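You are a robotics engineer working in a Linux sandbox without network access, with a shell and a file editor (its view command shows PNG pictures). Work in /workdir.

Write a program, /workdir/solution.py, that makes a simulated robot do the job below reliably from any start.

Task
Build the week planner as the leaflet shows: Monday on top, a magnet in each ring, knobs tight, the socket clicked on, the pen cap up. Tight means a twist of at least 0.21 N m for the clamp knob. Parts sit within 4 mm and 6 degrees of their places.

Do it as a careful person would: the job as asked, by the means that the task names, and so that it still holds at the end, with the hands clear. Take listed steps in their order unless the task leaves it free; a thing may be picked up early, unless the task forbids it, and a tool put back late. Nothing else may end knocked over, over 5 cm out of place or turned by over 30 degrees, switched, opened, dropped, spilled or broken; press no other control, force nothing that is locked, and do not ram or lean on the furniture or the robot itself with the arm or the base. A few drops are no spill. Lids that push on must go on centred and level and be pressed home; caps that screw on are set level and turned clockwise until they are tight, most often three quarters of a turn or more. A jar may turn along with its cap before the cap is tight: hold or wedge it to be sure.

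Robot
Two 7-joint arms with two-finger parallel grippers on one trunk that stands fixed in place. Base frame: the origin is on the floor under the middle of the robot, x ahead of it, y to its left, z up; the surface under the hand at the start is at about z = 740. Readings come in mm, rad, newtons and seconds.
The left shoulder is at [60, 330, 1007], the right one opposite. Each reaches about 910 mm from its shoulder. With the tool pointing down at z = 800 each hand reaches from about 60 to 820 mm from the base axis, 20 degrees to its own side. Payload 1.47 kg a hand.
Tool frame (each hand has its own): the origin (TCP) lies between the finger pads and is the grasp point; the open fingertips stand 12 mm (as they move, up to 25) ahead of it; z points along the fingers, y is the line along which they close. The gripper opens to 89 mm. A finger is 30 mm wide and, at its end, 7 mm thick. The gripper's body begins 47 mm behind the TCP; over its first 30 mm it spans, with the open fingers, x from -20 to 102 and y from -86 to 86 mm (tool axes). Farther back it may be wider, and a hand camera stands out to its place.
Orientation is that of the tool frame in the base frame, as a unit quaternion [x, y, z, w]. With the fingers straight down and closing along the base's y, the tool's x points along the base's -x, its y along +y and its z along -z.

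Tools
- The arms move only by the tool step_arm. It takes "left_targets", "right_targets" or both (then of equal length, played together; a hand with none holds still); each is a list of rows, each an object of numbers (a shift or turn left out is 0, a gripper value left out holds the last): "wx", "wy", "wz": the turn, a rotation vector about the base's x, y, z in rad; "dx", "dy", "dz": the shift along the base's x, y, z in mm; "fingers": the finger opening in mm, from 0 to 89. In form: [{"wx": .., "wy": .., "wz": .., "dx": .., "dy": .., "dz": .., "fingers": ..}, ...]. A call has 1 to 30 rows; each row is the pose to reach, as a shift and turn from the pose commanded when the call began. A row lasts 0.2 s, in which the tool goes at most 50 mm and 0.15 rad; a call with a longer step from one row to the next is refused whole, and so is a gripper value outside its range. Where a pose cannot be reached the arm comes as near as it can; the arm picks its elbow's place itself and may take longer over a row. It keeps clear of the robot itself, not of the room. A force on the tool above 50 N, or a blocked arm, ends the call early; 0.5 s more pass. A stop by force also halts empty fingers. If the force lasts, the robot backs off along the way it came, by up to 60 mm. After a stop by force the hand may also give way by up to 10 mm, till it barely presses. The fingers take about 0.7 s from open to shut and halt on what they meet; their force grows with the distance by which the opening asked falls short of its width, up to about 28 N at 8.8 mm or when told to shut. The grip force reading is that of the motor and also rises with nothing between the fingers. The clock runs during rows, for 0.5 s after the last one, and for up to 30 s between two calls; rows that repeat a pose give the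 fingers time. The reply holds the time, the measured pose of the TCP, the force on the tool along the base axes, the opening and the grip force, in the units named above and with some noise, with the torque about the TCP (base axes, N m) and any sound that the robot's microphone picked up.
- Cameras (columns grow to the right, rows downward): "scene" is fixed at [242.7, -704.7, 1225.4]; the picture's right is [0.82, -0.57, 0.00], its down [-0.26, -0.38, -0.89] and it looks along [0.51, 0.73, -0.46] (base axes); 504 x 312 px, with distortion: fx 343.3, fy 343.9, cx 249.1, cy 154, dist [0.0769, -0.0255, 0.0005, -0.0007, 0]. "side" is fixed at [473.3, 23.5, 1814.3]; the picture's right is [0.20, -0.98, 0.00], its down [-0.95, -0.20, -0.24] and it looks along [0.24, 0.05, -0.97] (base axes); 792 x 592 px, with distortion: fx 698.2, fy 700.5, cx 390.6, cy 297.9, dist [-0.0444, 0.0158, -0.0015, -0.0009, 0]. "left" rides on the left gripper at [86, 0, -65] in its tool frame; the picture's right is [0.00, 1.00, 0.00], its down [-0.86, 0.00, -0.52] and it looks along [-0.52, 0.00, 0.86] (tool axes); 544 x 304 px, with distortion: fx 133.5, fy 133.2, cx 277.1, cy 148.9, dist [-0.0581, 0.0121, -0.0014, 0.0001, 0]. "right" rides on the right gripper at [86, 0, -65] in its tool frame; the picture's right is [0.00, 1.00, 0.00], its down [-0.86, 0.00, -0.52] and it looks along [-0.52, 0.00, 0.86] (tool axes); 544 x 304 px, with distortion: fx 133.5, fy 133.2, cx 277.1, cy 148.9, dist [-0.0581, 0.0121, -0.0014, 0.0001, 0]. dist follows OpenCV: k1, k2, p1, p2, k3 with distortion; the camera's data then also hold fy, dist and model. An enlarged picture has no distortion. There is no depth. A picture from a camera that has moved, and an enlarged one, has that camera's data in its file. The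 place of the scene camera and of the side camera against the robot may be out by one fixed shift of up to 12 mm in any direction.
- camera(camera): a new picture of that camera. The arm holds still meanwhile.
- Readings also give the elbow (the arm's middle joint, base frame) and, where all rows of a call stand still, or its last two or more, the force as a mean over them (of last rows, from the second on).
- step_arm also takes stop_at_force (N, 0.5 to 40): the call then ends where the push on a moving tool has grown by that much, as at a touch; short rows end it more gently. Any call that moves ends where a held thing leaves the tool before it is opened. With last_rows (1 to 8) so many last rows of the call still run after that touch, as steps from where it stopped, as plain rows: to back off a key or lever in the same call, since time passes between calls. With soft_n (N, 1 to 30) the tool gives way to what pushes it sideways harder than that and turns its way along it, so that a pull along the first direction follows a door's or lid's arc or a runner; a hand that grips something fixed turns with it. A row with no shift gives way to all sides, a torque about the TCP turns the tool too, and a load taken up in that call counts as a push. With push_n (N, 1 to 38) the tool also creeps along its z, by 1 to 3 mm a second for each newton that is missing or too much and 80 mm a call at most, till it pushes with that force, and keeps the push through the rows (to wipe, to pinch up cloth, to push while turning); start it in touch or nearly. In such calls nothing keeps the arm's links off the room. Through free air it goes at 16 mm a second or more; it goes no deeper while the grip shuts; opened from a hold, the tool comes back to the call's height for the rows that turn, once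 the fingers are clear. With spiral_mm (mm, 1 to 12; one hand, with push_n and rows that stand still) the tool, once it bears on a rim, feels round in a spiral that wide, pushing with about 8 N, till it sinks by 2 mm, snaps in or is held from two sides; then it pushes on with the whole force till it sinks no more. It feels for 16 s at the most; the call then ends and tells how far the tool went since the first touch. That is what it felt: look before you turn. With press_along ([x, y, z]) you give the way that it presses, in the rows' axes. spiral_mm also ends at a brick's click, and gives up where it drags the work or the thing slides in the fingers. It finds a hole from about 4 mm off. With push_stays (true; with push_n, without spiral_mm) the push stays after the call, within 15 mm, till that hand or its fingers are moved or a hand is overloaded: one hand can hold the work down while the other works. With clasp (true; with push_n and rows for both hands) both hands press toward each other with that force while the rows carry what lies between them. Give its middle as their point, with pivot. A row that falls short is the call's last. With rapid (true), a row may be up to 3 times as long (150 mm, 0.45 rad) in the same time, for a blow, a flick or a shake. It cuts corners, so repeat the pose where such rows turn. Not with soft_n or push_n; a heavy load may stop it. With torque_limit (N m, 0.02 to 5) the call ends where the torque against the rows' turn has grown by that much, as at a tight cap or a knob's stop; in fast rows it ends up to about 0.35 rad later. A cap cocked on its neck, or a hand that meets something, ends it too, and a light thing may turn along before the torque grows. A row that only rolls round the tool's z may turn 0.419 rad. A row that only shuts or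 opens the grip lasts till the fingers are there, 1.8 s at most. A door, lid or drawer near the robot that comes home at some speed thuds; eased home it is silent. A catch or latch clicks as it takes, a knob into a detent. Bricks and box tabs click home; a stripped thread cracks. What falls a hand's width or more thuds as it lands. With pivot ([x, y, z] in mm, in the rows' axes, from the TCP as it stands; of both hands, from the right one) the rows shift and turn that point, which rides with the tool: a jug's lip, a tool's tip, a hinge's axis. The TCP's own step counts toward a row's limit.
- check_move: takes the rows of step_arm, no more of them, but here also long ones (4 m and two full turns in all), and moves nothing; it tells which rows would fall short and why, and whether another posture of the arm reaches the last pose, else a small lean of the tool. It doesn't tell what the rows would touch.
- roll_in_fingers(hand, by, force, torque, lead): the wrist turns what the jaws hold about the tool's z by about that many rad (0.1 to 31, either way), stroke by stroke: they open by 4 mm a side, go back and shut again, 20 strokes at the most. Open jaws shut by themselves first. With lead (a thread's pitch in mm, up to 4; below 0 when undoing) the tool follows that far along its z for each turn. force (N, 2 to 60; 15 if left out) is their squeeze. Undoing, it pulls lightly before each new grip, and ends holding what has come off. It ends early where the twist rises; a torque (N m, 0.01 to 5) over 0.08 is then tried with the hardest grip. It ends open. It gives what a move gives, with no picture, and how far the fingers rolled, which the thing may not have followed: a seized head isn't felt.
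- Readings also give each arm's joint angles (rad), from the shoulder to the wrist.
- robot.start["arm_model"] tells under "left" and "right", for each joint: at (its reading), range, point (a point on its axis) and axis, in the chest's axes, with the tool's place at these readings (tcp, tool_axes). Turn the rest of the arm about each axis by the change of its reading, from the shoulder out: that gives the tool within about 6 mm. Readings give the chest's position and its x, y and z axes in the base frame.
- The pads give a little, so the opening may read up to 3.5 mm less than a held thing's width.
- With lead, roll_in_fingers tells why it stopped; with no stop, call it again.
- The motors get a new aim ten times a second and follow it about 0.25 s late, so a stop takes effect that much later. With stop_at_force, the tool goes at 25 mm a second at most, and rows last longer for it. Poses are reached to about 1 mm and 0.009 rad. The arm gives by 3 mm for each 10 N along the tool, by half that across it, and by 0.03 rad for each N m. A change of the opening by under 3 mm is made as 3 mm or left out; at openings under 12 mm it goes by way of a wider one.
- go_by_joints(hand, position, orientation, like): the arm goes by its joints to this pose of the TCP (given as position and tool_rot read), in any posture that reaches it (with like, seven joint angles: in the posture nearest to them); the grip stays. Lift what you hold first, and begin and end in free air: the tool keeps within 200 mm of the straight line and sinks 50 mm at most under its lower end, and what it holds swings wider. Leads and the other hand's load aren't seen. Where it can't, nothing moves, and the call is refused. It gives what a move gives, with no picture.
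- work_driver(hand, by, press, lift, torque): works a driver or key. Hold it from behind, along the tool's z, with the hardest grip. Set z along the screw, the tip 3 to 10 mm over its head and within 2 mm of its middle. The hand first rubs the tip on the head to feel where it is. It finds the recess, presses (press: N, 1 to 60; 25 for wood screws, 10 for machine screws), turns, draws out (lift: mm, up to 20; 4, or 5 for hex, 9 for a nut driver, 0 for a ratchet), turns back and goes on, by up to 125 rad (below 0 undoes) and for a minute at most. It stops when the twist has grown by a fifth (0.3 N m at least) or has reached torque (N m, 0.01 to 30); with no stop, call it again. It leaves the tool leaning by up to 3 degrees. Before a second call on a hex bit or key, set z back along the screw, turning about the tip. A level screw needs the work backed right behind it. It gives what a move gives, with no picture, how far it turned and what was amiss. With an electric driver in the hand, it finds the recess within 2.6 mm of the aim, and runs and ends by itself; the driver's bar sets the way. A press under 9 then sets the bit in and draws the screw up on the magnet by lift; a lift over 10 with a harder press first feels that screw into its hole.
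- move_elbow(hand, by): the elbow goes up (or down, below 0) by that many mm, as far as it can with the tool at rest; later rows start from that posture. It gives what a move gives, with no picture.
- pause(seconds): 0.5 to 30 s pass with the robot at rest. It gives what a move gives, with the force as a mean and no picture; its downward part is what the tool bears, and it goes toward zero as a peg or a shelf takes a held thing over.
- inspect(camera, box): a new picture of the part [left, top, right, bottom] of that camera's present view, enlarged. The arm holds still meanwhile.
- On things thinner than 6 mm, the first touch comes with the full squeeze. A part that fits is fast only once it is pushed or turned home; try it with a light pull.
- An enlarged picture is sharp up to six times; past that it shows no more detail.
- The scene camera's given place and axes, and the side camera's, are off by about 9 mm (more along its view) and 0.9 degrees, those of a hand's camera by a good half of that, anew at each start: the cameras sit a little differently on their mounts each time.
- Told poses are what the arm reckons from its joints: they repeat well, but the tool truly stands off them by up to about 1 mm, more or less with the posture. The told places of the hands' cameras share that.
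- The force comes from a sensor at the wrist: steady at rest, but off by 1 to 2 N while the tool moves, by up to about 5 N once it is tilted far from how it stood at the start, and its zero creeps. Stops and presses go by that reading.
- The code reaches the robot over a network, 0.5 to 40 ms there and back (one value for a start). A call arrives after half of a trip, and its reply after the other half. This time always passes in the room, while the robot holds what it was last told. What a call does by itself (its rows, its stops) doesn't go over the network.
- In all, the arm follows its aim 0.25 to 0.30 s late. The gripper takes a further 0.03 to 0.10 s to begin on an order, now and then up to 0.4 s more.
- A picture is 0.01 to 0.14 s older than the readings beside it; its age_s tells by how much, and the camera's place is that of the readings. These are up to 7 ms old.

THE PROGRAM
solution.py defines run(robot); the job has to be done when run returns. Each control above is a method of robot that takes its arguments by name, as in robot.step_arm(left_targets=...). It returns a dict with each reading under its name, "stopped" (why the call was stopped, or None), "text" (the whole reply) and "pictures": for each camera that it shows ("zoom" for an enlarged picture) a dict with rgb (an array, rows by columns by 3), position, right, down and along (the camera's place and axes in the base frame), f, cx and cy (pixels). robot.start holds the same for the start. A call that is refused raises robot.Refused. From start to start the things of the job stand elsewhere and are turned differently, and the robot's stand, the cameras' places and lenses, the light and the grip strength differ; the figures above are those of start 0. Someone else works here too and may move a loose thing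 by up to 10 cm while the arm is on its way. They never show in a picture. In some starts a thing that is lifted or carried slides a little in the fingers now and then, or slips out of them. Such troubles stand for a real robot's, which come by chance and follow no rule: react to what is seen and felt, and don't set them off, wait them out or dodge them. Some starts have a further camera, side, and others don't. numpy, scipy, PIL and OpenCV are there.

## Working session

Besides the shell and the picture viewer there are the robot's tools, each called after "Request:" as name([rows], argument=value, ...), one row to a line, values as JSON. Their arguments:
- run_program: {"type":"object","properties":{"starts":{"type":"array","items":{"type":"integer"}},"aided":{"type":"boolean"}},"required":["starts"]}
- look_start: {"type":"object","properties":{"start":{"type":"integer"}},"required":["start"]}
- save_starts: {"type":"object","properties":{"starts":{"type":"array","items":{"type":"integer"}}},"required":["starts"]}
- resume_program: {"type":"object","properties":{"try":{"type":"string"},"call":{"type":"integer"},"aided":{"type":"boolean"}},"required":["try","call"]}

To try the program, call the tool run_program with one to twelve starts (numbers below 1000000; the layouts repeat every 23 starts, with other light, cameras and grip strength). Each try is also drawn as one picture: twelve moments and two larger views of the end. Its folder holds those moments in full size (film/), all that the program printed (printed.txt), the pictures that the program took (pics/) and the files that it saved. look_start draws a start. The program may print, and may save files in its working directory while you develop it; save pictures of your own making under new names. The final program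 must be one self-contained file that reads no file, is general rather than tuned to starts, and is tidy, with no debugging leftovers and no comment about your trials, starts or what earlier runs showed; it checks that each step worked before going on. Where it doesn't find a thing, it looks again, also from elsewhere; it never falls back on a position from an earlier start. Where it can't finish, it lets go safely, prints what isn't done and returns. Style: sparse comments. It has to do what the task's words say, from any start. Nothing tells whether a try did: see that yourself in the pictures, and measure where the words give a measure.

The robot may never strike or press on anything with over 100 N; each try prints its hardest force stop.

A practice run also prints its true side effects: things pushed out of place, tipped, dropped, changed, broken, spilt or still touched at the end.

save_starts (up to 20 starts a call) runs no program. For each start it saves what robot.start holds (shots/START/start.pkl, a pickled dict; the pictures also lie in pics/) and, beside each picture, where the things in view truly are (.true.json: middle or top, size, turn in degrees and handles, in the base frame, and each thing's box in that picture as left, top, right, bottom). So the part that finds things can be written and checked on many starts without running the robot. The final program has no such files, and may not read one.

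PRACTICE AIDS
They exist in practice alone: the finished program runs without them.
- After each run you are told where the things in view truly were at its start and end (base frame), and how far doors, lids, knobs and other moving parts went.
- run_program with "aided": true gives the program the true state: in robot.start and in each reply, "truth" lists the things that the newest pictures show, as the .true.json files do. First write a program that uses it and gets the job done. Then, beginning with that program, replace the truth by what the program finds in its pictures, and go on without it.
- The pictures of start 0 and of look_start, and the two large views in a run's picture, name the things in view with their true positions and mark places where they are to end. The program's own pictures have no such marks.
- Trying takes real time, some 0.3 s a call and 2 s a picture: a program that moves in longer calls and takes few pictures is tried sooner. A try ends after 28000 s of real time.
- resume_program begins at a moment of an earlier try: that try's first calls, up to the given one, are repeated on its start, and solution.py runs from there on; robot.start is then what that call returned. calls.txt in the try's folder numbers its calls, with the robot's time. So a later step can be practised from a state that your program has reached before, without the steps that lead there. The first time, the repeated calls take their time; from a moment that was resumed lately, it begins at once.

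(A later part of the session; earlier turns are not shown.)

```bash
cd /workdir && cat src/a_geometry.py src/b_arm.py src/c_vision.py
```

```text
"""Builds the week planner with two arms, guided by the hand cameras and the wrist force sensors."""
import itertools

import cv2
import numpy as np
from scipy.ndimage import maximum_filter1d
from scipy.spatial.transform import Rotation

TABLE = 740.0
MARGIN = 22.0
JOINT_WEIGHTS = np.array([1, 1, 0.8, 0.8, 0.55, 0.6, 0.35])

# ---------------------------------------------------------------- geometry

X, Y, Z = np.eye(3)


def unit(v):
    return v / np.maximum(np.linalg.norm(v, axis=-1, keepdims=True), 1e-9)


def turn(vector):
    return cv2.Rodrigues(np.asarray(vector, float))[0]


def turn_vector(R):
    return Rotation.from_matrix(R).as_rotvec()


def about(axis, degrees):
    return turn(np.asarray(axis, float) * np.radians(degrees))


def frame(position=(0, 0, 0), R=np.eye(3)):
    T = np.eye(4)
    T[:3, :3], T[:3, 3] = R, position
    return T


def inverse(T):
    return frame(-T[:3, :3].T @ T[:3, 3], T[:3, :3].T)


def placed(T, points):
    return np.asarray(points, float) @ T[:3, :3].T + T[:3, 3]


def shifted(T, offset):
    return frame(T[:3, 3] + offset, T[:3, :3])


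def turned(T, R, pivot):
    return frame(pivot + R @ (T[:3, 3] - pivot), R @ T[:3, :3])


def gap(A, B):
    """Distance in mm and angle in degrees between two poses."""
    cosine = np.clip((np.sum(A[:3, :3] * B[:3, :3]) - 1) / 2, -1, 1)
    return np.linalg.norm(A[:3, 3] - B[:3, 3]), np.degrees(np.arccos(cosine))


def heading(v):
    return np.degrees(np.arctan2(v[1], v[0]))


def tool_axes(yaw, pitch):
    """Fingers down and the camera toward yaw, then the fingers raised toward yaw by pitch."""
    return about(Z, yaw) @ about(Y, -pitch) @ np.diag([1.0, -1, -1])


class Shape:
    """Convex solids, and sample points on the edges that a camera can see of them."""

    def __init__(self, spacing=2.0):
        self.spacing, self.rows, self.solids, self.hulls = spacing, [], [], []

    def line(self, a, b, n1, n2, smooth=False):
        a, b = np.asarray(a, float), np.asarray(b, float)
        length = np.linalg.norm(b - a)
        count = max(1, int(length / self.spacing))
        for s in (np.arange(count) + 0.5) / count:
            self.rows.append(np.r_[a + s * (b - a), (b - a) / length, n1, n2, smooth])
        return self

    def loop(self, points, normal):
        for a, b in zip(points, np.roll(points, -1, 0)):
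            self.line(a, b, normal, normal)
        return self

    def solid(self, low, high, smooth=False, rims=(True, True)):
        sides = unit(np.cross(np.roll(low, -1, 0) - low, high - low))
        up = unit(np.cross(low[1] - low[0], low[2] - low[1]))
        for i in range(len(low)):
            self.line(low[i], high[i], sides[i - 1], sides[i], smooth)
            for ring, cap, shown in zip((low, high), (-up, up), rims):
                self.line(ring[i - 1], ring[i], sides[i - 1], cap, not shown)
        normals = np.vstack([sides, -up, up])
        self.solids.append((normals, np.sum(normals * np.vstack([low, low[0], high[0]]), 1)))
        self.hulls.append(np.vstack([low, high]))
        return self

    def box(self, x, y, z):
        return self.solid(rectangle(x, y, z[0]), rectangle(x, y, z[1]))

    def cone(self, r, z, centre=(0, 0), rims=(True, True)):
        return self.solid(circle(r[0], z[0], centre), circle(r[1], z[1], centre), True, rims)

    def done(self):
        rows = np.array(self.rows)
        self.points, self.tangents, self.n1, self.n2 = np.split(rows[:, :12], 4, 1)
        self.smooth = rows[:, 12] > 0
        self.corners = np.vstack(self.hulls or [self.points])
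        self.low, self.high = self.corners.min(0), self.corners.max(0)
        self.middle = (self.low + self.high) / 2
        self.boxes = Boxes.spanning([np.c_[hull.min(0), hull.max(0)] for hull in self.hulls])
        return self


def rectangle(x, y, z):
    return np.array([(x[0], y[0], z), (x[1], y[0], z), (x[1], y[1], z), (x[0], y[1], z)], float)


def circle(radius, z, centre=(0, 0), count=32):
    a = np.arange(count) * 2 * np.pi / count
    return np.c_[centre[0] + radius * np.cos(a), centre[1] + radius * np.sin(a), np.full(count, z)]


def hidden(points, eye, solids, margin):
    """Which points have one of the convex solids, grown by margin, between them and the eye."""
    result = np.zeros(len(points), bool)
    for normals, offsets in solids:
        room, rate = offsets + margin - points @ normals.T, (eye - points) @ normals.T
        t = room / np.where(np.abs(rate) < 1e-9, 1e-9, rate)
        enter, leave = np.where(rate <= -1e-9, t, 0).max(1), np.where(rate > -1e-9, t, 1).min(1)
        result |= np.maximum(enter, 0) < np.minimum(leave, 1)
    return result


class Boxes:
    """Oriented boxes: centres, axes as columns, half sizes."""

    def __init__(self, centres, axes, halves):
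        self.centres, self.axes, self.halves = centres, axes, halves

    @staticmethod
    def spanning(limits):
        limits = np.array(limits, float).reshape(-1, 3, 2)
        return Boxes(limits.mean(2), np.tile(np.eye(3), (len(limits), 1, 1)), np.ptp(limits, axis=2) / 2)

    @staticmethod
    def join(groups):
        groups = [Boxes.spanning([])] + list(groups)
        return Boxes(*(np.concatenate([getattr(g, k) for g in groups]) for k in ('centres', 'axes', 'halves')))

    def at(self, T):
        return Boxes(placed(T, self.centres), T[:3, :3] @ self.axes, self.halves)

    def only(self, chosen):
        return Boxes(self.centres[chosen], self.axes[chosen], self.halves[chosen])

    def local(self, points):
        return (points[None] - self.centres[:, None]) @ self.axes

    def distances(self, points):
        """From each box (rows) to each point (columns)."""
        return np.linalg.norm(np.maximum(np.abs(self.local(points)) - self.halves[:, None], 0), axis=2)

    def clearance(self, other, enough=30.0):
        """Smallest gap between the two sets by separating axes; below zero where they overlap."""
        near = other.distances(self.centres) - np.linalg.norm(self.halves, axis=1) < enough
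        j, i = np.nonzero(near)
        if not len(i):
            return enough
        A, B = self.axes[i].transpose(0, 2, 1), other.axes[j].transpose(0, 2, 1)
        axes = unit(np.concatenate([A, B, np.cross(A[:, :, None], B[:, None]).reshape(-1, 9, 3)], 1))
        apart = np.abs(axes @ (self.centres[i] - other.centres[j])[..., None])
        extent = (np.abs(axes @ self.axes[i]) @ self.halves[i][..., None]
                  + np.abs(axes @ other.axes[j]) @ other.halves[j][..., None])
        gaps = np.where(np.abs(axes).sum(2) > 0.5, (apart - extent)[..., 0], -np.inf)
        return min(enough, gaps.max(1).min())

    def hide(self, points, eye, margin):
        start, size = self.local(points), self.halves[:, None] + margin
        ray = self.local(eye[None]) - start
        ray = np.where(np.abs(ray) < 1e-9, 1e-9, ray)
        a, b = (-size - start) / ray, (size - start) / ray
        return (np.maximum(np.minimum(a, b).max(2), 0) < np.minimum(np.maximum(a, b).min(2), 1)).any(0)


# ---------------------------------------------------------------- the arms

class Trouble(Exception):
    """A step did not go as planned."""


def finger_advance(opening):
    return np.sqrt(55 ** 2 - (opening / 2 - 9) ** 2) - 42.04


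def fingertip(opening):
    return 11.5 + finger_advance(opening)


def gripper_boxes(opening):
    a, tip = opening / 2, fingertip(opening)
    finger = np.array([[(-16, 16), (a, a + 7), (tip - 42, tip)],
                       [(-8.5, 8.5), (a + 7, a + 14.5), (tip - 45, tip - 8)],
                       [(-14.5, 14.5), (min(a + 3, 14), a + 18), (-47, min(tip - 38, -36 if a > 25 else 0))],
                       [(-7, 7), (a + 14, a + 32), (-60, tip - 42)],
                       [(-7, 7), (a + 14, 57 + 0.34 * opening), (-85, tip - 54)]])
    body = [[(-24, 24), (-53, 53), (-80, -45)], [(-36, 36), (-53, 53), (-150, -80)],
            [(-59, -30), (-25, 25), (-120, -78)], [(70, 111), (-16, 16), (-100, -58)],
            [(36, 80), (-7, 7), (-125, -85)]]
    return Boxes.spanning(np.concatenate([finger, finger * [[1], [-1], [1]], body]))


def finger_outline(opening):
    """Edges of the two fingers that the hand's own camera sees against the table."""
    lines = [((15.91, 6.9, -2 if opening > 70 else 1), (15.91, 6.9, 7.5), X, Y),
             ((15.18, 2.6, 10.21), (15.18, 6.2, 10.21), X, Z), ((-10, 0, 10.54), (10, 0, 10.54), -Y, Z),
             ((-14.53, 0, -25), (-14.53, 0, 6), -Y, -X)]
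    if opening < 70:
        lines.append(((8.07, 13.79, -18), (8.07, 13.79, -4), X, Y))
    if opening < 30:
        lines.append(((5.51, 9, 2.82), (5.51, 12, 2.82), X, Z))
    shape, offset = Shape(1.0), np.array([0, opening / 2, finger_advance(opening)])
    for (a, b, n1, n2), mirror in itertools.product(lines, ([1, 1, 1], [1, -1, 1])):
        shape.line((a + offset) * mirror, (b + offset) * mirror, n1 * mirror, n2 * mirror)
    return shape.done()


def spin(axis, angles):
    """Rotation matrices about one axis, for an array of angles."""
    K, angles = np.cross(np.eye(3), axis), np.asarray(angles)[..., None, None]
    return np.eye(3) + np.sin(angles) * K + (1 - np.cos(angles)) * (K @ K)


class Chain:
    """Kinematics of one arm, kept as it stands with all joints at zero."""

    def __init__(self, model, chest):
        self.points, self.axes = placed(chest, model['point']), unit(np.array(model['axis'])) @ chest[:3, :3].T
        self.tool = chest @ frame(model['tcp'], Rotation.from_matrix(np.array(model['tool_axes']).T).as_matrix())
        self.tool, self.points, self.axes = (v[0] for v in self.forward(-np.array(model['at']))[:3])
        self.limits = np.array(model['range']) + [0.1, -0.1]
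        self.limits[3, 0], self.limits[5] = 0.72, np.clip(self.limits[5], -1.45, 2.3)
        shoulder, elbow, wrist = self.points[[1, 3, 5]]
        flange = placed(self.tool, [0, 0, -150])
        self.balls = [(2, (shoulder + elbow) / 2, 70), (3, elbow, 70), (3, wrist - [-30, 0, 260], 65),
                      (4, wrist - [0, 0, 170], 62), (4, wrist - [0, 0, 85], 68), (4, wrist, 72),
                      (5, flange - [0, 0, 95], 62), (5, flange - [0, 0, 35], 50)]

    def forward(self, q):
        """For rows of joint angles: tool poses, joint points, joint axes and the links' motions."""
        q = np.atleast_2d(q)
        G, links = np.tile(np.eye(4), (len(q), 1, 1)), []
        for point, axis, angles in zip(self.points, self.axes, q.T):
            step = np.tile(np.eye(4), (len(q), 1, 1))
            step[:, :3, :3] = spin(axis, angles)
            step[:, :3, 3] = point - step[:, :3, :3] @ point
            G = G @ step
            links.append(G)
        links = np.stack(links, 1)
        points = np.einsum('njab,jb->nja', links[..., :3, :3], self.points) + links[..., :3, 3]
        return G @ self.tool, points, np.einsum('njab,jb->nja', links[..., :3, :3], self.axes), links

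    def jacobians(self, q):
        T, points, axes, _ = self.forward(q)
        return T, np.concatenate([np.cross(axes, T[:, None, :3, 3] - points) / 300, axes], 2).transpose(0, 2, 1)

    def agility(self, q):
        return np.linalg.svd(self.jacobians(q)[1], compute_uv=False)[:, -1]

    def spheres(self, links):
        centres = [links[:, i, :3, :3] @ centre + links[:, i, :3, 3] for i, centre, _ in self.balls]
        return np.stack(centres, 1), np.array([radius for _, _, radius in self.balls])

    def postures(self, T):
        """All postures that give this tool pose, in closed form over a range of the last joint."""
        signs = np.sign(self.axes @ (Y + Z))
        shoulder, elbow, wrist = self.points[[1, 3, 5]]
        last = np.linspace(*self.limits[6], 120)
        G = T @ inverse(self.tool)
        R6 = G[:3, :3] @ spin(self.axes[6], -last)
        span = placed(G, self.points[6]) + R6 @ (wrist - self.points[6]) - shoulder
        upper, fore = elbow - shoulder, wrist - elbow
        a, b = np.linalg.norm(upper), np.linalg.norm(fore)
        bend = (np.sum(span ** 2, 1) - a * a - b * b) / (2 * a * b)
        q4 = np.arccos(np.clip(bend, -1, 1)) + np.arctan2(upper[0], upper[2]) - np.arctan2(fore[0], fore[2])
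        R4 = spin(Y, q4)
        u, u0, hinge = unit(span), unit(upper + R4 @ fore), R6[:, :, 1]
        lead, tilt = np.sum(R4[:, :, 2] * u0, 1), np.sum(hinge * u, 1)
        m0, e = unit(R4[:, :, 2] - lead[:, None] * u0), unit(hinge - tilt[:, None] * u)
        swivel = -lead * tilt / np.sqrt(np.maximum((1 - lead ** 2) * (1 - tilt ** 2), 1e-12))
        found = []
        for side, fold in itertools.product((1, -1), repeat=2):
            m = swivel[:, None] * e + side * np.sqrt(np.maximum(1 - swivel ** 2, 0))[:, None] * np.cross(u, e)
            R3 = np.stack([u, m, np.cross(u, m)], 2) @ np.stack([u0, m0, np.cross(u0, m0)], 1)
            M = (R3 @ R4).transpose(0, 2, 1) @ R6
            q = np.c_[np.arctan2(fold * R3[:, 1, 2], fold * R3[:, 0, 2]), fold * np.arccos(np.clip(R3[:, 2, 2], -1, 1)),
                      np.arctan2(fold * R3[:, 2, 1], -fold * R3[:, 2, 0]), q4, np.arctan2(-M[:, 0, 1], M[:, 1, 1]),
                      np.arctan2(-M[:, 2, 0], M[:, 2, 2]), last * signs[6]] * signs
            q[:, 5] = (q[:, 5] + 2) % (2 * np.pi) - 2
            found.append(q[(np.abs(bend) < 1) & (np.abs(swivel) < 1) & (self.margins(q) > 0)])
        return np.vstack(found)

    def margins(self, q):
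        return np.minimum(q - self.limits[:, 0], self.limits[:, 1] - q).min(-1)

    def follow(self, q, poses):
        """Where rows of postures get to when the tool runs through the poses; and whether they manage."""
        q, good, trail = np.array(q), np.ones(len(q), bool), []
        for goal in poses:
            for _ in range(3):
                T, J = self.jacobians(q)
                error = np.c_[(goal[:3, 3] - T[:, :3, 3]) / 300,
                              turn_vector(goal[:3, :3] @ T[:, :3, :3].transpose(0, 2, 1))]
                Jt = J.transpose(0, 2, 1)
                q = q + (Jt @ np.linalg.solve(J @ Jt + 2e-4 * np.eye(6), error[..., None]))[..., 0]
            good &= (np.linalg.norm(error, axis=1) < 0.004) & (self.margins(q) > -0.03)
            trail.append(q)
        return np.stack(trail, 1), good

    def discomfort(self, q):
        elbow = self.forward(q)[1][:, 3] - self.points[1]
        inward = -elbow[:, 1] * np.sign(self.points[1, 1])
        return (0.25 / (self.agility(q) + 0.01) + 0.15 / (self.margins(q).clip(0) + 0.08)
                + (np.maximum(120 - elbow[:, 2], 0) / 120) ** 2 + (np.maximum(inward - 60, 0) / 110) ** 2
                + 0.3 * np.maximum(np.abs(q[:, 0]) - 1.2, 0) + 0.3 * np.maximum(np.abs(q[:, 2]) - 1.5, 0))


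def between(A, B, step=25.0, degrees=6.0):
    """Evenly spaced poses on the straight way from A, ending with B."""
    shift, twist = B[:3, 3] - A[:3, 3], turn_vector(B[:3, :3] @ A[:3, :3].T)
    count = int(np.ceil(max(np.linalg.norm(shift) / step, np.degrees(np.linalg.norm(twist)) / degrees, 1e-6)))
    return [frame(A[:3, 3] + s * shift, turn(s * twist) @ A[:3, :3]) for s in np.arange(1, count + 1) / count]


# ---------------------------------------------------------------- pictures

# Hue and its tolerance in degrees, then the ranges of saturation and of brightness against the table's.
COLOURS = {
    'red': (0, 14, 0.45, 2, 0.35, 3), 'orange': (29, 10, 0.38, 2, 0.6, 3), 'yellow': (53, 9, 0.36, 2, 0.6, 3),
    'green': (113, 22, 0.235, 0.65, 0.7, 3), 'teal': (176, 13, 0.40, 2, 0.3, 3), 'blue': (208, 14, 0.22, 0.75, 0.8, 3),
    'navy': (220, 20, 0.19, 0.8, 0.12, 1.1), 'purple': (274, 18, 0.35, 2, 0.35, 3), 'pink': (341, 14, 0.18, 0.55, 0.6, 3),
    'wood': (38, 24, 0.08, 0.32, 0.5, 1.8), 'table': (123, 38, 0.05, 0.26, 0.3, 1.9),
    'dark': (None, 0, -1, 0.3, -1, 0.92), 'light': (None, 0, -1, 0.15, 0.8, 9), 'grey': (None, 0, -1, 0.3, -1, 9),
}
TABLE_COLOUR = np.array([0.87, 1.0, 0.88])


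def colour_match(image, colour, shade=1.0):
    image = image.astype(np.float32)
    hue, saturation, value = np.moveaxis(cv2.cvtColor(image, cv2.COLOR_RGB2HSV), -1, 0)
    centre, tolerance, pale, vivid, dim, bright = COLOURS[colour]
    if centre is None:
        slack = (0.022 + 0.016 * value - image[..., 1] + np.maximum(image[..., 0], image[..., 2])) / 0.025
    else:
        slack = (tolerance - np.abs((hue - centre + 180) % 360 - 180)) / 6
    slack = np.min([slack, (vivid - saturation) / 0.05, (saturation - pale) / 0.05,
                    (value - dim * shade) / 0.12, (bright - value) / 0.12], 0)
    return np.clip(slack + 0.5, 0, 1).astype(np.float32)


class View:
    """An undistorted picture, with the camera's pose and the boxes that stand in its way."""

    def __init__(self, picture, pose, white):
        self.rgb, self.pose, self.white, self.blockers = picture['rgb'], pose, white, Boxes.join([])
        self.f, self.centre = picture['f'], np.array([picture['cx'], picture['cy']])
        self.size = np.array(self.rgb.shape[1::-1])
        self.image = cv2.GaussianBlur(self.rgb.astype(np.float32), (0, 0), 0.6)
        self.tones, self.shade = {}, 1.0

    @property
    def eye(self):
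        return self.pose[:3, 3]

    def project(self, points):
        local = (points - self.eye) @ self.pose[:3, :3]
        return local[..., :2] / np.maximum(local[..., 2:], 1e-3) * self.f + self.centre

    def rays(self, pixels):
        flat = (np.asarray(pixels, float) - self.centre) / self.f
        return np.concatenate([flat, np.ones_like(flat[..., :1])], -1) @ self.pose[:3, :3].T

    def on_level(self, pixels, z):
        rays = self.rays(pixels)
        return self.eye + rays * (z - self.eye[2]) / np.minimum(rays[..., 2:], -1e-3)

    def inside(self, pixels, border=3):
        return np.all((pixels >= border) & (pixels < self.size - border), -1)

    def sees(self, points):
        return self.inside(self.project(points)) & ~self.blockers.hide(points, self.eye, 0.3)

    def block(self, boxes):
        self.blockers = boxes.only(boxes.distances(self.eye[None])[:, 0] > 25)
        return self

    def values(self, image, points):
        return sample(image, self.project(points)[None])[0]

    def tone(self, colour):
        """How well each pixel matches the named colour, from 0 to 1."""
        if colour not in self.tones:
            self.tones[colour] = colour_match(self.image / self.white, colour, self.shade)
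        return self.tones[colour]


def sample(image, pixels):
    pixels = pixels.astype(np.float32)
    return cv2.remap(image, pixels[..., 0], pixels[..., 1], cv2.INTER_LINEAR, borderMode=cv2.BORDER_REPLICATE)


class Trace:
    """The edges that a view should show of a shape, and the edges that it does show across them."""

    def __init__(self, shape, T, view, colour, axes, pivot, sigma, reach=None):
        eye = placed(inverse(T), view.eye)
        sight = unit(eye - shape.points)
        a, b = np.sum(sight * shape.n1, 1), np.sum(sight * shape.n2, 1)
        outline = (a > 0) != (b > 0)
        points = placed(T, shape.points)
        index = np.nonzero(np.where(shape.smooth, outline, np.maximum(a, b) > 0.03))[0]
        index = index[view.sees(points[index])]
        index = index[~hidden(shape.points[index], eye, shape.solids, -0.25)]
        index = index[::1 + len(index) // 600]
        self.count = len(index)
        if not self.count:
            return
        points, R = points[index], T[:3, :3]
        self.pixels = pixels = view.project(points)
        along = view.project(points + 0.1 * shape.tangents[index] @ R.T) - pixels
        self.weight = np.minimum(np.linalg.norm(along, axis=1) * 10 * shape.spacing / 2.5, 1)
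        along = unit(along)
        across = np.c_[-along[:, 1], along[:, 0]]
        outward = view.project(points + 0.1 * (shape.n1 + shape.n2)[index] @ R.T) - pixels
        across *= np.where(np.sum(outward * across, 1) < 0, -1, 1)[:, None]
        motions = [np.broadcast_to(axis, points.shape) for axis in axes.T]
        motions += [np.cross(axis, points - pivot) * np.pi / 180 for axis in axes.T]
        rates = [np.sum((view.project(points + 0.01 * m) - pixels) * across, 1) * 100 for m in motions]
        self.rates = np.stack(rates + [outline[index] * view.f / ((points - view.eye) @ view.pose[:3, 2])], 1)
        if reach is None:
            reach = np.clip(3 * np.percentile(np.linalg.norm(self.rates * sigma, axis=1), 90), 4, 60)
        self.reach = reach = int(np.ceil(reach))
        steps = np.arange(-reach - 1, reach + 1.1, 0.5)
        grid = pixels[:, None] + steps[:, None] * across[:, None]
        profile = sum(sample(view.image, grid + k * along[:, None]) for k in (-1.5, 0, 1.5)) / 3
        faint = 0.03 * np.linalg.norm(profile[:, 2:-2], axis=2) + 2.5
        slope = np.linalg.norm(profile[:, 2:] - profile[:, :-2], axis=2)
        left, middle, right = slope[:, :-2], slope[:, 1:-1], slope[:, 2:]
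        self.offsets = steps[2:-2] + 0.25 * (left - right) / np.minimum(left - 2 * middle + right, -1e-6)
        self.peaks = ((middle >= left) & (middle > right)) * middle ** 2 / (middle ** 2 + faint ** 2)
        if colour:
            grid, doubt = grid[:, 2:-2], 0.25 if colour == 'light' else 0.5
            inner, outer = (sample(view.tone(colour), grid + k * across[:, None]) for k in (-2, 2))
            self.peaks *= np.where(outline[index, None], (0.15 + 0.85 * inner) * (1 - doubt * outer),
                                   0.15 + 0.55 * np.maximum(inner, outer))

    def votes(self, moves, slack):
        spread = maximum_filter1d(self.peaks, 1 + 4 * int(slack), axis=1)
        spread = cv2.blur(spread, (1 + 2 * int(slack), 1)) * (self.weight * self.stake)[:, None]
        column = np.clip(np.rint((moves @ self.rates.T + self.reach) * 2), 0, 4 * self.reach).astype(int)
        return spread[np.arange(self.count), column].sum(1)

    def match(self, move, slack):
        error = self.offsets - (self.rates @ move)[:, None]
        strength = self.peaks / (1 + (error / slack) ** 2) ** 2
        rows, best = np.arange(self.count), strength.argmax(1)
        return self.offsets[rows, best], strength[rows, best] * self.weight


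class Fit:
    """The pose near a guess at which a shape's edges lie on the edges in the views.

    shots pairs the shape with each view. sigma tells how far the guess may be out: along the axes in mm,
    then about them in degrees. A seventh unknown lets the whole outline look a little fat or thin.
    """

    def __init__(self, shots, guess, sigma, colour=None, axes=np.eye(3), pivot=None):
        self.sigma = sigma = np.maximum(np.r_[sigma, 0.2], 1e-3)
        self.pose, self.score, self.count, self.spread = guess, 0.0, 0, sigma
        pivot = placed(guess, shots[0][0].middle) if pivot is None else pivot
        total = np.zeros(7)
        for reach, slacks in ((None, (2, 1.5, 1)), (5, (2, 1, 0.7)), (3, (0.7, 0.5, 0.5))):
            traces = [Trace(shape, self.pose, view, colour, axes, pivot, sigma, reach) for shape, view in shots]
            self.traces = traces = [trace for trace in traces if trace.count]
            self.count = sum(trace.weight.sum() for trace in traces)
            if self.count < 4:
                self.score = 0.0
                return
            self.share_out()
            starts = self.search() if reach is None else [np.zeros(7)]
            move = max((self.descend(start, total, slacks) for start in starts), key=lambda r: r[0])[1]
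            self.pose = shifted(turned(self.pose, turn(axes @ np.radians(move[3:6])), pivot), axes @ move[:3])
            pivot, total = pivot + axes @ move[:3], np.r_[(total + move)[:6], 0]
        self.score = sum(trace.match(move, 1.5)[1] @ trace.stake for trace in traces) / self.count

    def share_out(self):
        """Gives more say to edges that alone fix a direction, such as the ends of a long part."""
        H = np.diag(self.sigma ** -2.0) + sum(t.rates.T @ (t.rates * t.weight[:, None]) for t in self.traces)
        levers = [np.sum(t.rates @ np.linalg.inv(H) * t.rates, 1) for t in self.traces]
        mean = sum(lever @ t.weight for lever, t in zip(levers, self.traces)) / self.count
        for lever, trace in zip(levers, self.traces):
            trace.stake = 0.5 + 0.5 * lever / mean

    def search(self):
        random = np.random.default_rng(0)
        moves = np.vstack([np.zeros(7), random.normal(size=(1500, 7)) * self.sigma * 1.2])
        slack = max(1, max(trace.reach for trace in self.traces) // 10)
        for scale in (0.3, 0.12, 0):
            votes = sum(trace.votes(moves, slack) for trace in self.traces) / self.count
            best = moves[np.argsort(0.003 * np.sum((moves / self.sigma) ** 2, 1) - votes)[:12]]
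            moves = np.vstack([best, np.repeat(best, 50, 0) + random.normal(size=(600, 7)) * self.sigma * scale])
            slack = max(1, slack // 2)
        return np.vstack([best[:3], np.zeros(7)])

    def descend(self, move, total, slacks):
        for slack in np.repeat(slacks, 2):
            H, g, support = np.diag(self.sigma ** -2.0), -total / self.sigma ** 2, 0
            for trace in self.traces:
                offsets, weights = trace.match(move, slack)
                H = H + 2 * trace.rates.T @ (trace.rates * weights[:, None])
                g = g + 2 * trace.rates.T @ (weights * offsets)
                support += weights @ trace.stake
            move = np.linalg.solve(H, g)
        self.spread = np.sqrt(np.diag(np.linalg.inv(H)))
        return support / self.count - 0.003 * np.sum(((total + move) / self.sigma) ** 2), move
```

```bash
cd /workdir && cat src/d_kit.py src/e_motion.py
```

```text
# ---------------------------------------------------------------- the kit

DAYS = {'Friday': 'orange', 'Thursday': 'pink', 'Wednesday': 'blue', 'Tuesday': 'green', 'Monday': 'yellow'}
RIDGE_Y, RIDGE_TOP, PLATE_TOP, HOLE_X, STUD_X = 20.0, 40.0, 16.0, 115.0, 119.5
POST_FOOT, POST_BODY, POST_LENGTH, STRIP_HEIGHT = 6.0, 187.0, 221.0, 30.0
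POCKET, SOCKET_STUD, RACK_FLOOR = (-59.6, -30.7), (112.0, -35.0), 4.0


class Hold:
    """A way to pinch a part: the tool's pose in the part's frame, and the width between the pads.

    A loose part may also be met with the tool leaning, as the closing fingers then turn it into line.
    """

    def __init__(self, tool, width, cost, leans=()):
        self.tool, self.width, self.cost, self.leans = tool, width, cost, leans


class Kind:
    """What a sort of part looks like, how it can lie on the table and how it can be held."""

    def __init__(self, shape, colour, ups, round_=False, rolls=2, symmetry=1):
        self.shape, self.colour, self.round = shape.done(), colour, round_
        self.holds, self.marks, self.ups = [], [], [unit(np.array(up, float)) for up in ups]
        self.long = long = Z if round_ else np.eye(3)[np.argmax(shape.high - shape.low)]
        self.length = (shape.high - shape.low) @ long
        across = X if long[2] else Z
        self.lookalikes = [turned(np.eye(4), about(across, flip) @ about(long, roll), shape.middle)
                           for roll in np.arange(0, 360, 360 / rolls) for flip in (0, 180)]
        self.spins = [frame(R=about(Z, angle)) for angle in np.arange(0, 360, 360 / (12 if round_ else symmetry))]
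        cloud = np.random.default_rng(0).uniform(shape.low, shape.high, (400, 3))
        self.inner = cloud[np.any([(cloud @ n.T < d - 1).all(1) for n, d in shape.solids], 0)][:80]

    def pinch(self, axis, width, points, toward, spread, depths, cost=0.0, leans=()):
        """Adds holds that close along the axis, the fingers pointing within spread degrees of toward."""
        opened = gripper_boxes(min(width + 7, 89))
        for angle, sign, (k, depth) in itertools.product(range(-spread, min(spread + 1, 180), 15), (1, -1),
                                                         enumerate(depths)):
            z = about(axis, angle) @ toward
            R = np.c_[np.cross(sign * axis, z), sign * axis, z]
            for point in np.array(points, float):
                tool = frame(point + z * (depth - fingertip(width)), R)
                if opened.at(tool).clearance(self.shape.boxes) > 0.4:
                    askew = abs((angle + 45) % 90 - 45) / 90
                    lever = np.linalg.norm(point - self.shape.middle) / 70
                    leaning = [turned(tool, about(self.long, s * lean), point) for lean in leans for s in (1, -1)]
                    self.holds.append(Hold(tool, width, cost + 0.5 * k + askew + lever ** 2, leaning))
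        return self

    def mark(self, x, y, z, normal, look, expected=1.0):
        """Adds a patch that shows a colour, or print, and so tells lookalike poses apart."""
        points = np.random.default_rng(0).uniform(*np.transpose([x, y, z]), (60, 3))
        self.marks.append((points[points[:, 0].argsort()], normal, look, expected))
        return self

    def resting(self, up, x=0.0, y=0.0, yaw=0.0):
        """The pose on the table with this side up and, at yaw 0, the longest side along x."""
        along = np.eye(3)[np.argmax((self.shape.high - self.shape.low) * (np.abs(up) < 0.5))]
        side = unit(np.cross(up, Z if self.round and abs(up[2]) < 0.5 else along))
        R = about(Z, yaw) @ np.array([np.cross(side, up), side, up])
        middle = R @ self.shape.middle
        return frame((x - middle[0], y - middle[1], TABLE - np.min(self.shape.corners @ up)), R)

    def mismatch(self, T, views):
        """How badly the marks in sight agree with this pose, and how many of them are in sight."""
        errors = []
        for (points, normal, look, expected), view in itertools.product(self.marks, views):
            points = placed(T, points)
            sight = unit(view.eye - points[0])
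            if self.round:
                points = points + self.shape.high[0] * unit(sight - T[:3, 2] * (sight @ T[:3, 2]))
            seen = view.sees(points)
            if seen.mean() > 0.7 and (normal is None or sight @ T[:3, :3] @ normal > 0.25):
                if look == 'print':
                    light = view.values(view.image, points[seen]).sum(1)
                    value = np.clip((np.abs(np.diff(light)).mean() / (light.mean() + 20) - 0.04) / 0.08, 0, 1)
                else:
                    value = view.values(view.tone(look), points[seen]).mean()
                errors.append(abs(value - expected))
        return np.mean(errors) if errors else 0.3, len(errors)

    def slid(self, T, view):
        """The pose, shifted along a long part's length, at which its colour ends where the part does."""
        low, high = np.sort(self.shape.hulls[0] @ self.long)[[0, -1]]
        section = self.inner - np.outer(self.inner @ self.long, self.long)
        depth = np.outer(np.linspace(0, 14, len(section)), self.long)
        within = np.vstack([section + low * self.long + depth, section + high * self.long - depth])
        beyond = np.vstack([section + low * self.long - depth, section + high * self.long + depth])

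        def contrast(shift):
            pose = T @ frame(shift * self.long)
            bare = beyond[~hidden(beyond, placed(inverse(pose), view.eye), self.shape.solids[:1], 0)]
            tones = [(view.values(view.tone(self.colour), p) - 0.5) @ view.sees(p) if len(p) else 0
                     for p in (placed(pose, within), placed(pose, bare))]
            return tones[0] - tones[1] - 0.15 * abs(shift) - 12 * (shift != 0)

        return T @ frame(max(range(-60, 61, 2), key=contrast) * self.long)

    def fill(self, T, views):
        """The share of the part's outline that has its colour."""
        points = placed(T, self.inner)
        tones = np.concatenate([view.values(view.tone(self.colour), points)[view.sees(points)] for view in views])
        return tones.mean() if len(tones) > 5 else 0.0


def base_kind():
    shape = Shape(3).box((-135, 135), (-60, 1), (1.9, 15)).box((-135, 135), (39, 60), (1.9, 15))
    shape.box((-135, 135), (1, 39), (1.9, 39.2)).cone((7, 7), (15, 23.4), SOCKET_STUD, (False, True))
    for x in (-HOLE_X, HOLE_X):
        shape.loop(rectangle((x - 11.2, x + 11.2), (RIDGE_Y - 11.2, RIDGE_Y + 11.2), 38.2), Z)
    shape.loop(rectangle((POCKET[0] - 36.6, POCKET[0] + 36.6), (POCKET[1] - 17.6, POCKET[1] + 17.6), 15), Z)
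    kind = Kind(shape, 'dark', [Z], rolls=1)
    kind.lookalikes = [np.eye(4), frame(R=about(Z, 180))]
    shape.corners[shape.corners[:, 2] < 2, 2] = 0
    return kind.pinch(Y, 38, [(0, RIDGE_Y, 28)], -Z, 30, (7, 3, -1))


def post_kind():
    shape = Shape().box((-10.9, 10.9), (-10.9, 10.9), (0, POST_BODY))
    shape.cone((3.7, 3.7), (POST_BODY, POST_LENGTH - 0.4), (HOLE_X - STUD_X, 0), (False, True))
    for y in (-3.7, 3.7):
        shape.line((10.9, y, 0), (10.9, y, POST_BODY), X, X)
        for z, normal in ((0, -Z), (POST_BODY, Z)):
            shape.line((10.9, y, z), (2.5, y, z), normal, normal)
    kind = Kind(shape, 'light', [Y], rolls=4).mark((-5.5, -3.5), (-1, 1), (194, 215), None, 'grey')
    kind.mark((3, 7), (-1, 1), (196, 215), None, 'grey', 0).mark((-7, 7), (-7, 7), (5, 25), None, 'grey')
    for axis in (X, Y):
        kind.pinch(axis, 22, [(0, 0, z) for z in (85, 110, 135)], np.cross(axis, Z), 180, (7, 2))
        kind.pinch(axis, 22, [(0, 0, 170)], -Z, 30, (6,))
    return kind


def strip_kind(colour):
    kind = Kind(Shape(3).box((-111.6, 111.6), (-3, 3), (0.3, 29.6)), colour, [Z, Y])
    for x, normal in itertools.product((-1, 1), (-Y, Y)):
        kind.mark(sorted((97 * x, 78 * x)), 3 * normal[[1, 1]], (9, 21), normal, 'print', x < 0 and normal[1] < 0)
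    kind.pinch(Y, 6, [(x, 0, 24) for x in range(-90, 91, 15)], -Z, 30, (8, 3), 0, (15, 30))
    for face in (Y, -Y):
        kind.pinch(Z, 30, [(x, 0, 15) for x in (-100, -85, -60, -35, 35, 60, 85, 100)], face, 15, (1.4, 0), 1.0, (3, 6))
    return kind


def rail_kind():
    shape = Shape(3).box((-135, 135), (-10.9, 10.9), (0.3, 19.6))
    for x, (z, normal) in itertools.product((-STUD_X, STUD_X), ((0.3, -Z), (19.6, Z))):
        shape.loop(circle(6.1, z, (x, 0), 16), normal)
    kind = Kind(shape, 'navy', [Z], rolls=4, symmetry=2)
    for side in (-1, 1):
        kind.mark((-70, 70), (11 * side,) * 2, (6, 14), side * Y, 'print')
        kind.mark((-70, 70), (-4, 4), (10 + 10 * side,) * 2, side * Z, 'print', 0)
    points = [(x, 0, 10) for x in (-60, -30, 0, 30, 60)]
    return kind.pinch(Y, 22, points, -Z, 45, (6, 1, -4)).pinch(Z, 20, points, Y, 180, (7,), 1.5)


def knob_kind():
    shape = Shape(1.5).cone((15, 15), (0.3, 12.6)).loop(circle(5.25, 12.6), Z).loop(circle(5.25, 0.3), -Z)
    return Kind(shape, 'dark', [Z, X], True, 1).pinch(Y, 30, [(0, 0, 6.5)], -Z, 180, (3.5, -2, -6))


def magnet_kind():
    shape = Shape(1.5).cone((11, 11), (0, 3.4))
    for radii, heights in (((11, 6.9), (3.4, 6)), ((6.9, 6.9), (6, 16.7)), ((6.9, 8), (16.7, 18.6))):
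        shape.cone(radii, heights, rims=(False, False))
    shape.cone((8, 8), (18.6, 22.6), rims=(False, True))
    return Kind(shape, 'red', [Z, (1, 0, 0.16)], True, 1).pinch(Y, 16, [(0, 0, 20)], -Z, 105, (11, 7, 4))


def eraser_kind():
    shape = Shape().box((-35, 35), (-16.7, 16.7), (0.3, 4)).box((-35, 35), (-16.7, 16.7), (4, 25.5))
    kind = Kind(shape, 'light', [Z, Y], symmetry=2).mark((-25, 25), (-10, 10), (26, 26), Z, 'light')
    kind.mark((-25, 25), (-10, 10), (0, 0), -Z, 'light', 0)
    for side in (-1, 1):
        kind.mark((-25, 25), (17 * side,) * 2, (0.5, 3), side * Y, 'light', 0)
    kind.pinch(X, 70, [(0, 0, 17)], -Z, 180, (8, 3, -3))
    return kind.pinch(Y, 33, [(0, 0, 15)], -Z, 180, (9, 3, -3)).pinch(Z, 26, [(0, 0, 13)], Y, 180, (9, 3))


def socket_kind():
    shape = Shape(1.5).cone((12.9, 12.9), (0.2, 47.8)).loop(circle(8.7, 47.8), Z).loop(circle(7, 0.2), -Z)
    return Kind(shape, 'teal', [Z, X], True, 1).pinch(Y, 26, [(0, 0, 34)], -Z, 180, (10, 5))


def pen_kind():
    shape = Shape().cone((7.75, 7.75), (0.5, 133.3)).cone((7.75, 7.75), (94, 100))
    kind = Kind(shape, 'purple', [X], True, 1).mark((-2, 2), (-2, 2), (96, 98), None, 'purple', 0)
    return kind.pinch(Y, 16, [(0, 0, z) for z in (68, 82, 112)], -Z, 180, (6, 2))


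def effort(q, other):
    return 0.4 * np.linalg.norm((q - other) * JOINT_WEIGHTS, axis=-1)


class Part:
    """A thing with a shape, lying loose or riding on a hand or on another part."""

    def __init__(self, name, kind):
        self.name, self.kind, self.shape = name, kind, kind.shape
        self.carrier = self.offset = self.hold = self.looks = None

    @property
    def pose(self):
        return self.offset if self.carrier is None else self.carrier.pose @ self.offset

    @property
    def centre(self):
        return placed(self.pose, self.shape.middle)

    @property
    def boxes(self):
        return self.shape.boxes.at(self.pose)

    def put(self, T, carrier=None):
        self.carrier, self.offset = carrier, T if carrier is None else inverse(carrier.pose) @ T

    def rides(self, carrier):
        return self.carrier is carrier or isinstance(self.carrier, Part) and self.carrier.rides(carrier)


class Room:
    """The robot's latest readings and everything known to stand around it."""

    def __init__(self, robot):
        self.robot, self.readings = robot, dict(robot.start)
        self.parts = []
        self.fixtures = {'table': Boxes.spanning([(470, 1500), (-900, 900), (TABLE - 60, TABLE)]),
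                         'trunk': Boxes.spanning([(-120, 130), (-210, 210), (300, 1150)]),
                         'leaflet': Boxes.spanning([(820, 1200), (-400, 400), (TABLE, TABLE + 320)]),
                         'rack': Boxes.spanning([(490, 950), (-600, 600), (TABLE, TABLE + 50)])}
        self.arms = self.left, self.right = Arm(self, 'left'), Arm(self, 'right')

    def call(self, control, **arguments):
        try:
            reply = getattr(self.robot, control)(**arguments)
        except self.robot.Refused as refusal:
            raise Trouble(f'{control} was refused: {refusal}')
        self.readings.update(reply)
        return reply

    def boxes(self, skip=()):
        return Boxes.join(part.boxes for part in self.parts if part.pose is not None and part not in skip)


class Arm:
    def __init__(self, room, hand):
        start = room.robot.start
        self.room, self.hand, self.side = room, hand, 1 if hand == 'left' else -1
        self.chain = Chain(start['arm_model'][hand], frame(start['chest position'], np.transpose(start['chest axes'])))
        self.lens = lens = start['pictures'][hand]
        axes = Rotation.from_matrix(np.c_[lens['right'], lens['down'], lens['along']]).as_matrix()
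        self.mount = inverse(self.pose) @ frame(lens['position'], axes)
        self.white = np.ones(3)

    def reading(self, name):
        return np.array(self.room.readings[f'{self.hand}_{name}'], float)

    @property
    def pose(self):
        return frame(self.reading('position'), Rotation.from_quat(self.reading('tool_rot')).as_matrix())

    @property
    def joints(self):
        return self.reading('joint angles')

    @property
    def width(self):
        return float(np.clip(self.reading('grip_width'), 0, 89))

    @property
    def other(self):
        return self.room.right if self is self.room.left else self.room.left

    @property
    def load(self):
        return [part for part in self.room.parts if part.rides(self)]

    def hand_boxes(self, opening=None):
        """The gripper and what it holds, in the tool frame."""
        held = [part.shape.boxes.at(inverse(self.pose) @ part.pose) for part in self.load]
        return Boxes.join([gripper_boxes(self.width if opening is None else opening)] + held)

    def body(self):
        centres, radii = self.chain.spheres(self.chain.forward(self.joints)[3])
        links = Boxes(centres[0], np.tile(np.eye(3), (len(radii), 1, 1)), np.outer(radii, [0.9] * 3))
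        return Boxes.join([links, gripper_boxes(self.width).at(self.pose)])

    def obstacles(self, skip=()):
        return Boxes.join([*self.room.fixtures.values(), self.room.boxes(self.load + list(skip)), self.other.body()])

    def link_room(self, q, obstacles):
        centres, radii = self.chain.spheres(self.chain.forward(q)[3])
        return (obstacles.distances(centres.reshape(-1, 3)).min(0).reshape(len(centres), -1) - radii)[:, 1:].min(1)

    def postures(self, poses, obstacles, count=40):
        """Postures at the first pose from which the tool can run on through the others, and their costs."""
        q = self.chain.postures(poses[0])
        if not len(q):
            return q, np.zeros(0)
        order = np.argsort(self.chain.discomfort(q))[:1 + len(q) * 3 // 4]
        way = [T for A, B in zip(poses, poses[1:]) for T in between(A, B, 35)]
        trail, good = self.chain.follow(q[order[::1 + len(order) // count]], poses[:1] + way)
        flat, shape = trail.reshape(-1, 7), trail.shape[:2]
        good &= self.link_room(flat, obstacles).reshape(shape).min(1) > 8
        good &= self.chain.agility(flat).reshape(shape).min(1) > (0.045 if way else 0)
        return trail[good, 0], self.chain.discomfort(flat).reshape(shape).max(1)[good]

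    def route(self, goal):
        """Postures to pass, by straight lines in joint space, that keep the arm clear on its way to the goal."""
        obstacles, hand, start = self.obstacles(), self.hand_boxes(), self.joints
        ends = self.chain.forward([start, goal])[0]
        slack = [min(hand.at(T).clearance(obstacles), MARGIN) - 4 for T in ends]
        ceiling = max(ends[:, 2, 3].max() + 80, TABLE + 380)
        edge = min(ends[:, 0, 3].min() - 30, 500 if self.load else 330)

        def free(a, b):
            q = np.linspace(a, b, 2 + int(np.sum(np.abs(b - a) * JOINT_WEIGHTS) / 0.035))
            poses = self.chain.forward(q)[0]
            at = poses[:, :3, 3]
            if at[:, 2].max() > ceiling or at[:, 0].min() < edge or self.link_room(q, obstacles).min() < 5:
                return False
            need = np.min([s + 0.2 * np.linalg.norm(at - T[:3, 3], axis=1) for s, T in zip(slack, ends)], 0)
            return all(hand.at(poses[i]).clearance(obstacles) >= min(need[i], MARGIN)
                       for i in np.argsort(np.arange(len(q)) % 7))

        if free(start, goal):
            return [goal]
        random = np.random.default_rng(int(self.room.readings['t'] * 10))
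        trees = [[[start]], [[goal]]]
        for attempt in range(500):
            mine, theirs = trees[attempt % 2], trees[1 - attempt % 2]
            aim = start + (goal - start) * random.uniform(size=7) + random.normal(size=7) * (0.15 + attempt / 600)
            if attempt < 24:
                raised = shifted(ends[attempt % 2], random.normal(size=3) * 30 + Z * (40 + 12 * attempt))
                aim = self.chain.follow(mine[0], between(ends[attempt % 2], raised, 60))[0][0, -1]
            aim = np.clip(aim, *self.chain.limits.T)
            branch = min(mine, key=lambda path: np.linalg.norm((path[-1] - aim) * JOINT_WEIGHTS))
            if not free(branch[-1], aim):
                continue
            mine.append(branch + [aim])
            for other in sorted(theirs, key=lambda path: np.linalg.norm((path[-1] - aim) * JOINT_WEIGHTS))[:3]:
                if free(aim, other[-1]):
                    path = (mine[-1] + other[::-1])[::-1 if attempt % 2 else 1]
                    stops = [0]
                    while stops[-1] < len(path) - 1:
                        stops.append(next(j for j in range(len(path) - 1, stops[-1], -1)
                                          if j == stops[-1] + 1 or free(path[stops[-1]], path[j])))
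                    return [path[i] for i in stops[1:]]
        return None

    def travel(self, T, then=(), like=None, opening=None):
        """Goes to T through free air, in a posture fit for the straight moves that follow."""
        goals, costs = self.postures([T, *then], self.obstacles())
        goals = goals[np.argsort(costs + effort(goals, self.joints if like is None else like))]
        for goal in goals[:1 + len(goals) * 2 // 3:1 + len(goals) // 6]:
            stops = self.route(goal)
            if stops and self.hop(stops, T):
                return self.rows([self.pose], opening)
        raise Trouble(f'the {self.hand} arm has no way to {T[:3, 3].round()}')

    def hop(self, stops, T):
        """Runs through the postures in short hops; tells whether the robot took them all."""
        hops = [q for a, b in zip([self.joints] + stops, stops)
                for q in np.linspace(a, b, 2 + int(np.max(np.abs(b - a) * JOINT_WEIGHTS) / 0.8))[1:]]
        for q, pose in zip(hops, [*self.chain.forward(hops)[0][:-1], T]):
            try:
                reply = self.room.call('go_by_joints', hand=self.hand, position=pose[:3, 3].tolist(), like=q.tolist(),
                                       orientation=Rotation.from_matrix(pose[:3, :3]).as_quat().tolist())
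            except Trouble:
                return False
            if reply['stopped']:
                raise Trouble(f'the {self.hand} arm was stopped on its way')
        return True

    def rows(self, poses, opening=None, **options):
        origin, rows = self.pose, []
        for T in poses:
            values = np.r_[T[:3, 3] - origin[:3, 3], turn_vector(T[:3, :3] @ origin[:3, :3].T)]
            rows.append(dict(zip(('dx', 'dy', 'dz', 'wx', 'wy', 'wz'), values.tolist())))
            if opening is not None:
                rows[-1]['fingers'] = float(opening)
        return self.room.call('step_arm', **{f'{self.hand}_targets': rows}, **options)['stopped']

    def line(self, T, step=25.0, **options):
        """Moves straight to T; tells why it stopped short, if it did."""
        while True:
            poses = between(self.pose, T, step)
            stopped = self.rows(poses[:30], **options)
            if stopped or len(poses) <= 30:
                return stopped

    def grip(self, opening):
        self.rows([self.pose] * 2, opening)

    def picture(self, points=None, least=91):
        """An enlarged picture of the region round the points; without points, of the whole view."""
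        camera, lens = self.pose @ self.mount, self.lens
        size = np.array(lens['rgb'].shape[1::-1], float)
        low, high = np.zeros(2), size
        if points is not None:
            local = placed(inverse(camera), points)
            flat = local[:, :2] / np.maximum(local[:, 2:], 10)
            r2 = np.minimum(np.sum(flat ** 2, 1, keepdims=True), 5)
            pixels = flat * (1 + lens['dist'][0] * r2 + lens['dist'][1] * r2 ** 2) * lens['f'] + [lens['cx'], lens['cy']]
            low, high = np.clip(pixels.min(0), 0, size), np.clip(pixels.max(0), 0, size)
            span = size * np.clip(np.max((high - low + 8) / size), least / size[0], 1)
            low = np.clip((low + high - span) / 2, 0, size - span)
            high = low + span
        picture = self.room.call('inspect', camera=self.hand, box=np.r_[low, high].tolist())['pictures']['zoom']
        return View(picture, camera, self.white).block(Boxes.join([gripper_boxes(self.width).at(self.pose), self.other.body()]))

    def calibrate(self):
        """Finds how the camera really sits from pictures of the hand's own fingers over bare table."""
        shots = []
        for opening in (22, 55, 89):
            self.grip(opening)
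            corners = [(x, y, 10) for x in (-35, 22) for y in (-64, 64)]
            shots.append((finger_outline(self.width), self.picture(placed(self.pose, corners))))
        for sigma in ((4, 4, 7, 0.6, 0.6, 0.6), (1, 1, 1.5, 0.4, 0.4, 0.4)):
            for _, view in shots:
                view.pose, view.blockers = self.mount, Boxes.join([])
            fit = Fit(shots, np.eye(4), sigma, axes=self.mount[:3, :3], pivot=self.mount[:3, 3])
            self.mount = inverse(fit.pose) @ self.mount
        return fit.score

    def facing(self, target, distance, R, lean=0.0):
        """The tool pose with these axes at which the camera has the target that far ahead."""
        sight = R @ about(Y, lean) @ self.mount[:3, 2]
        return frame(target - distance * sight - R @ self.mount[:3, 3], R)
```

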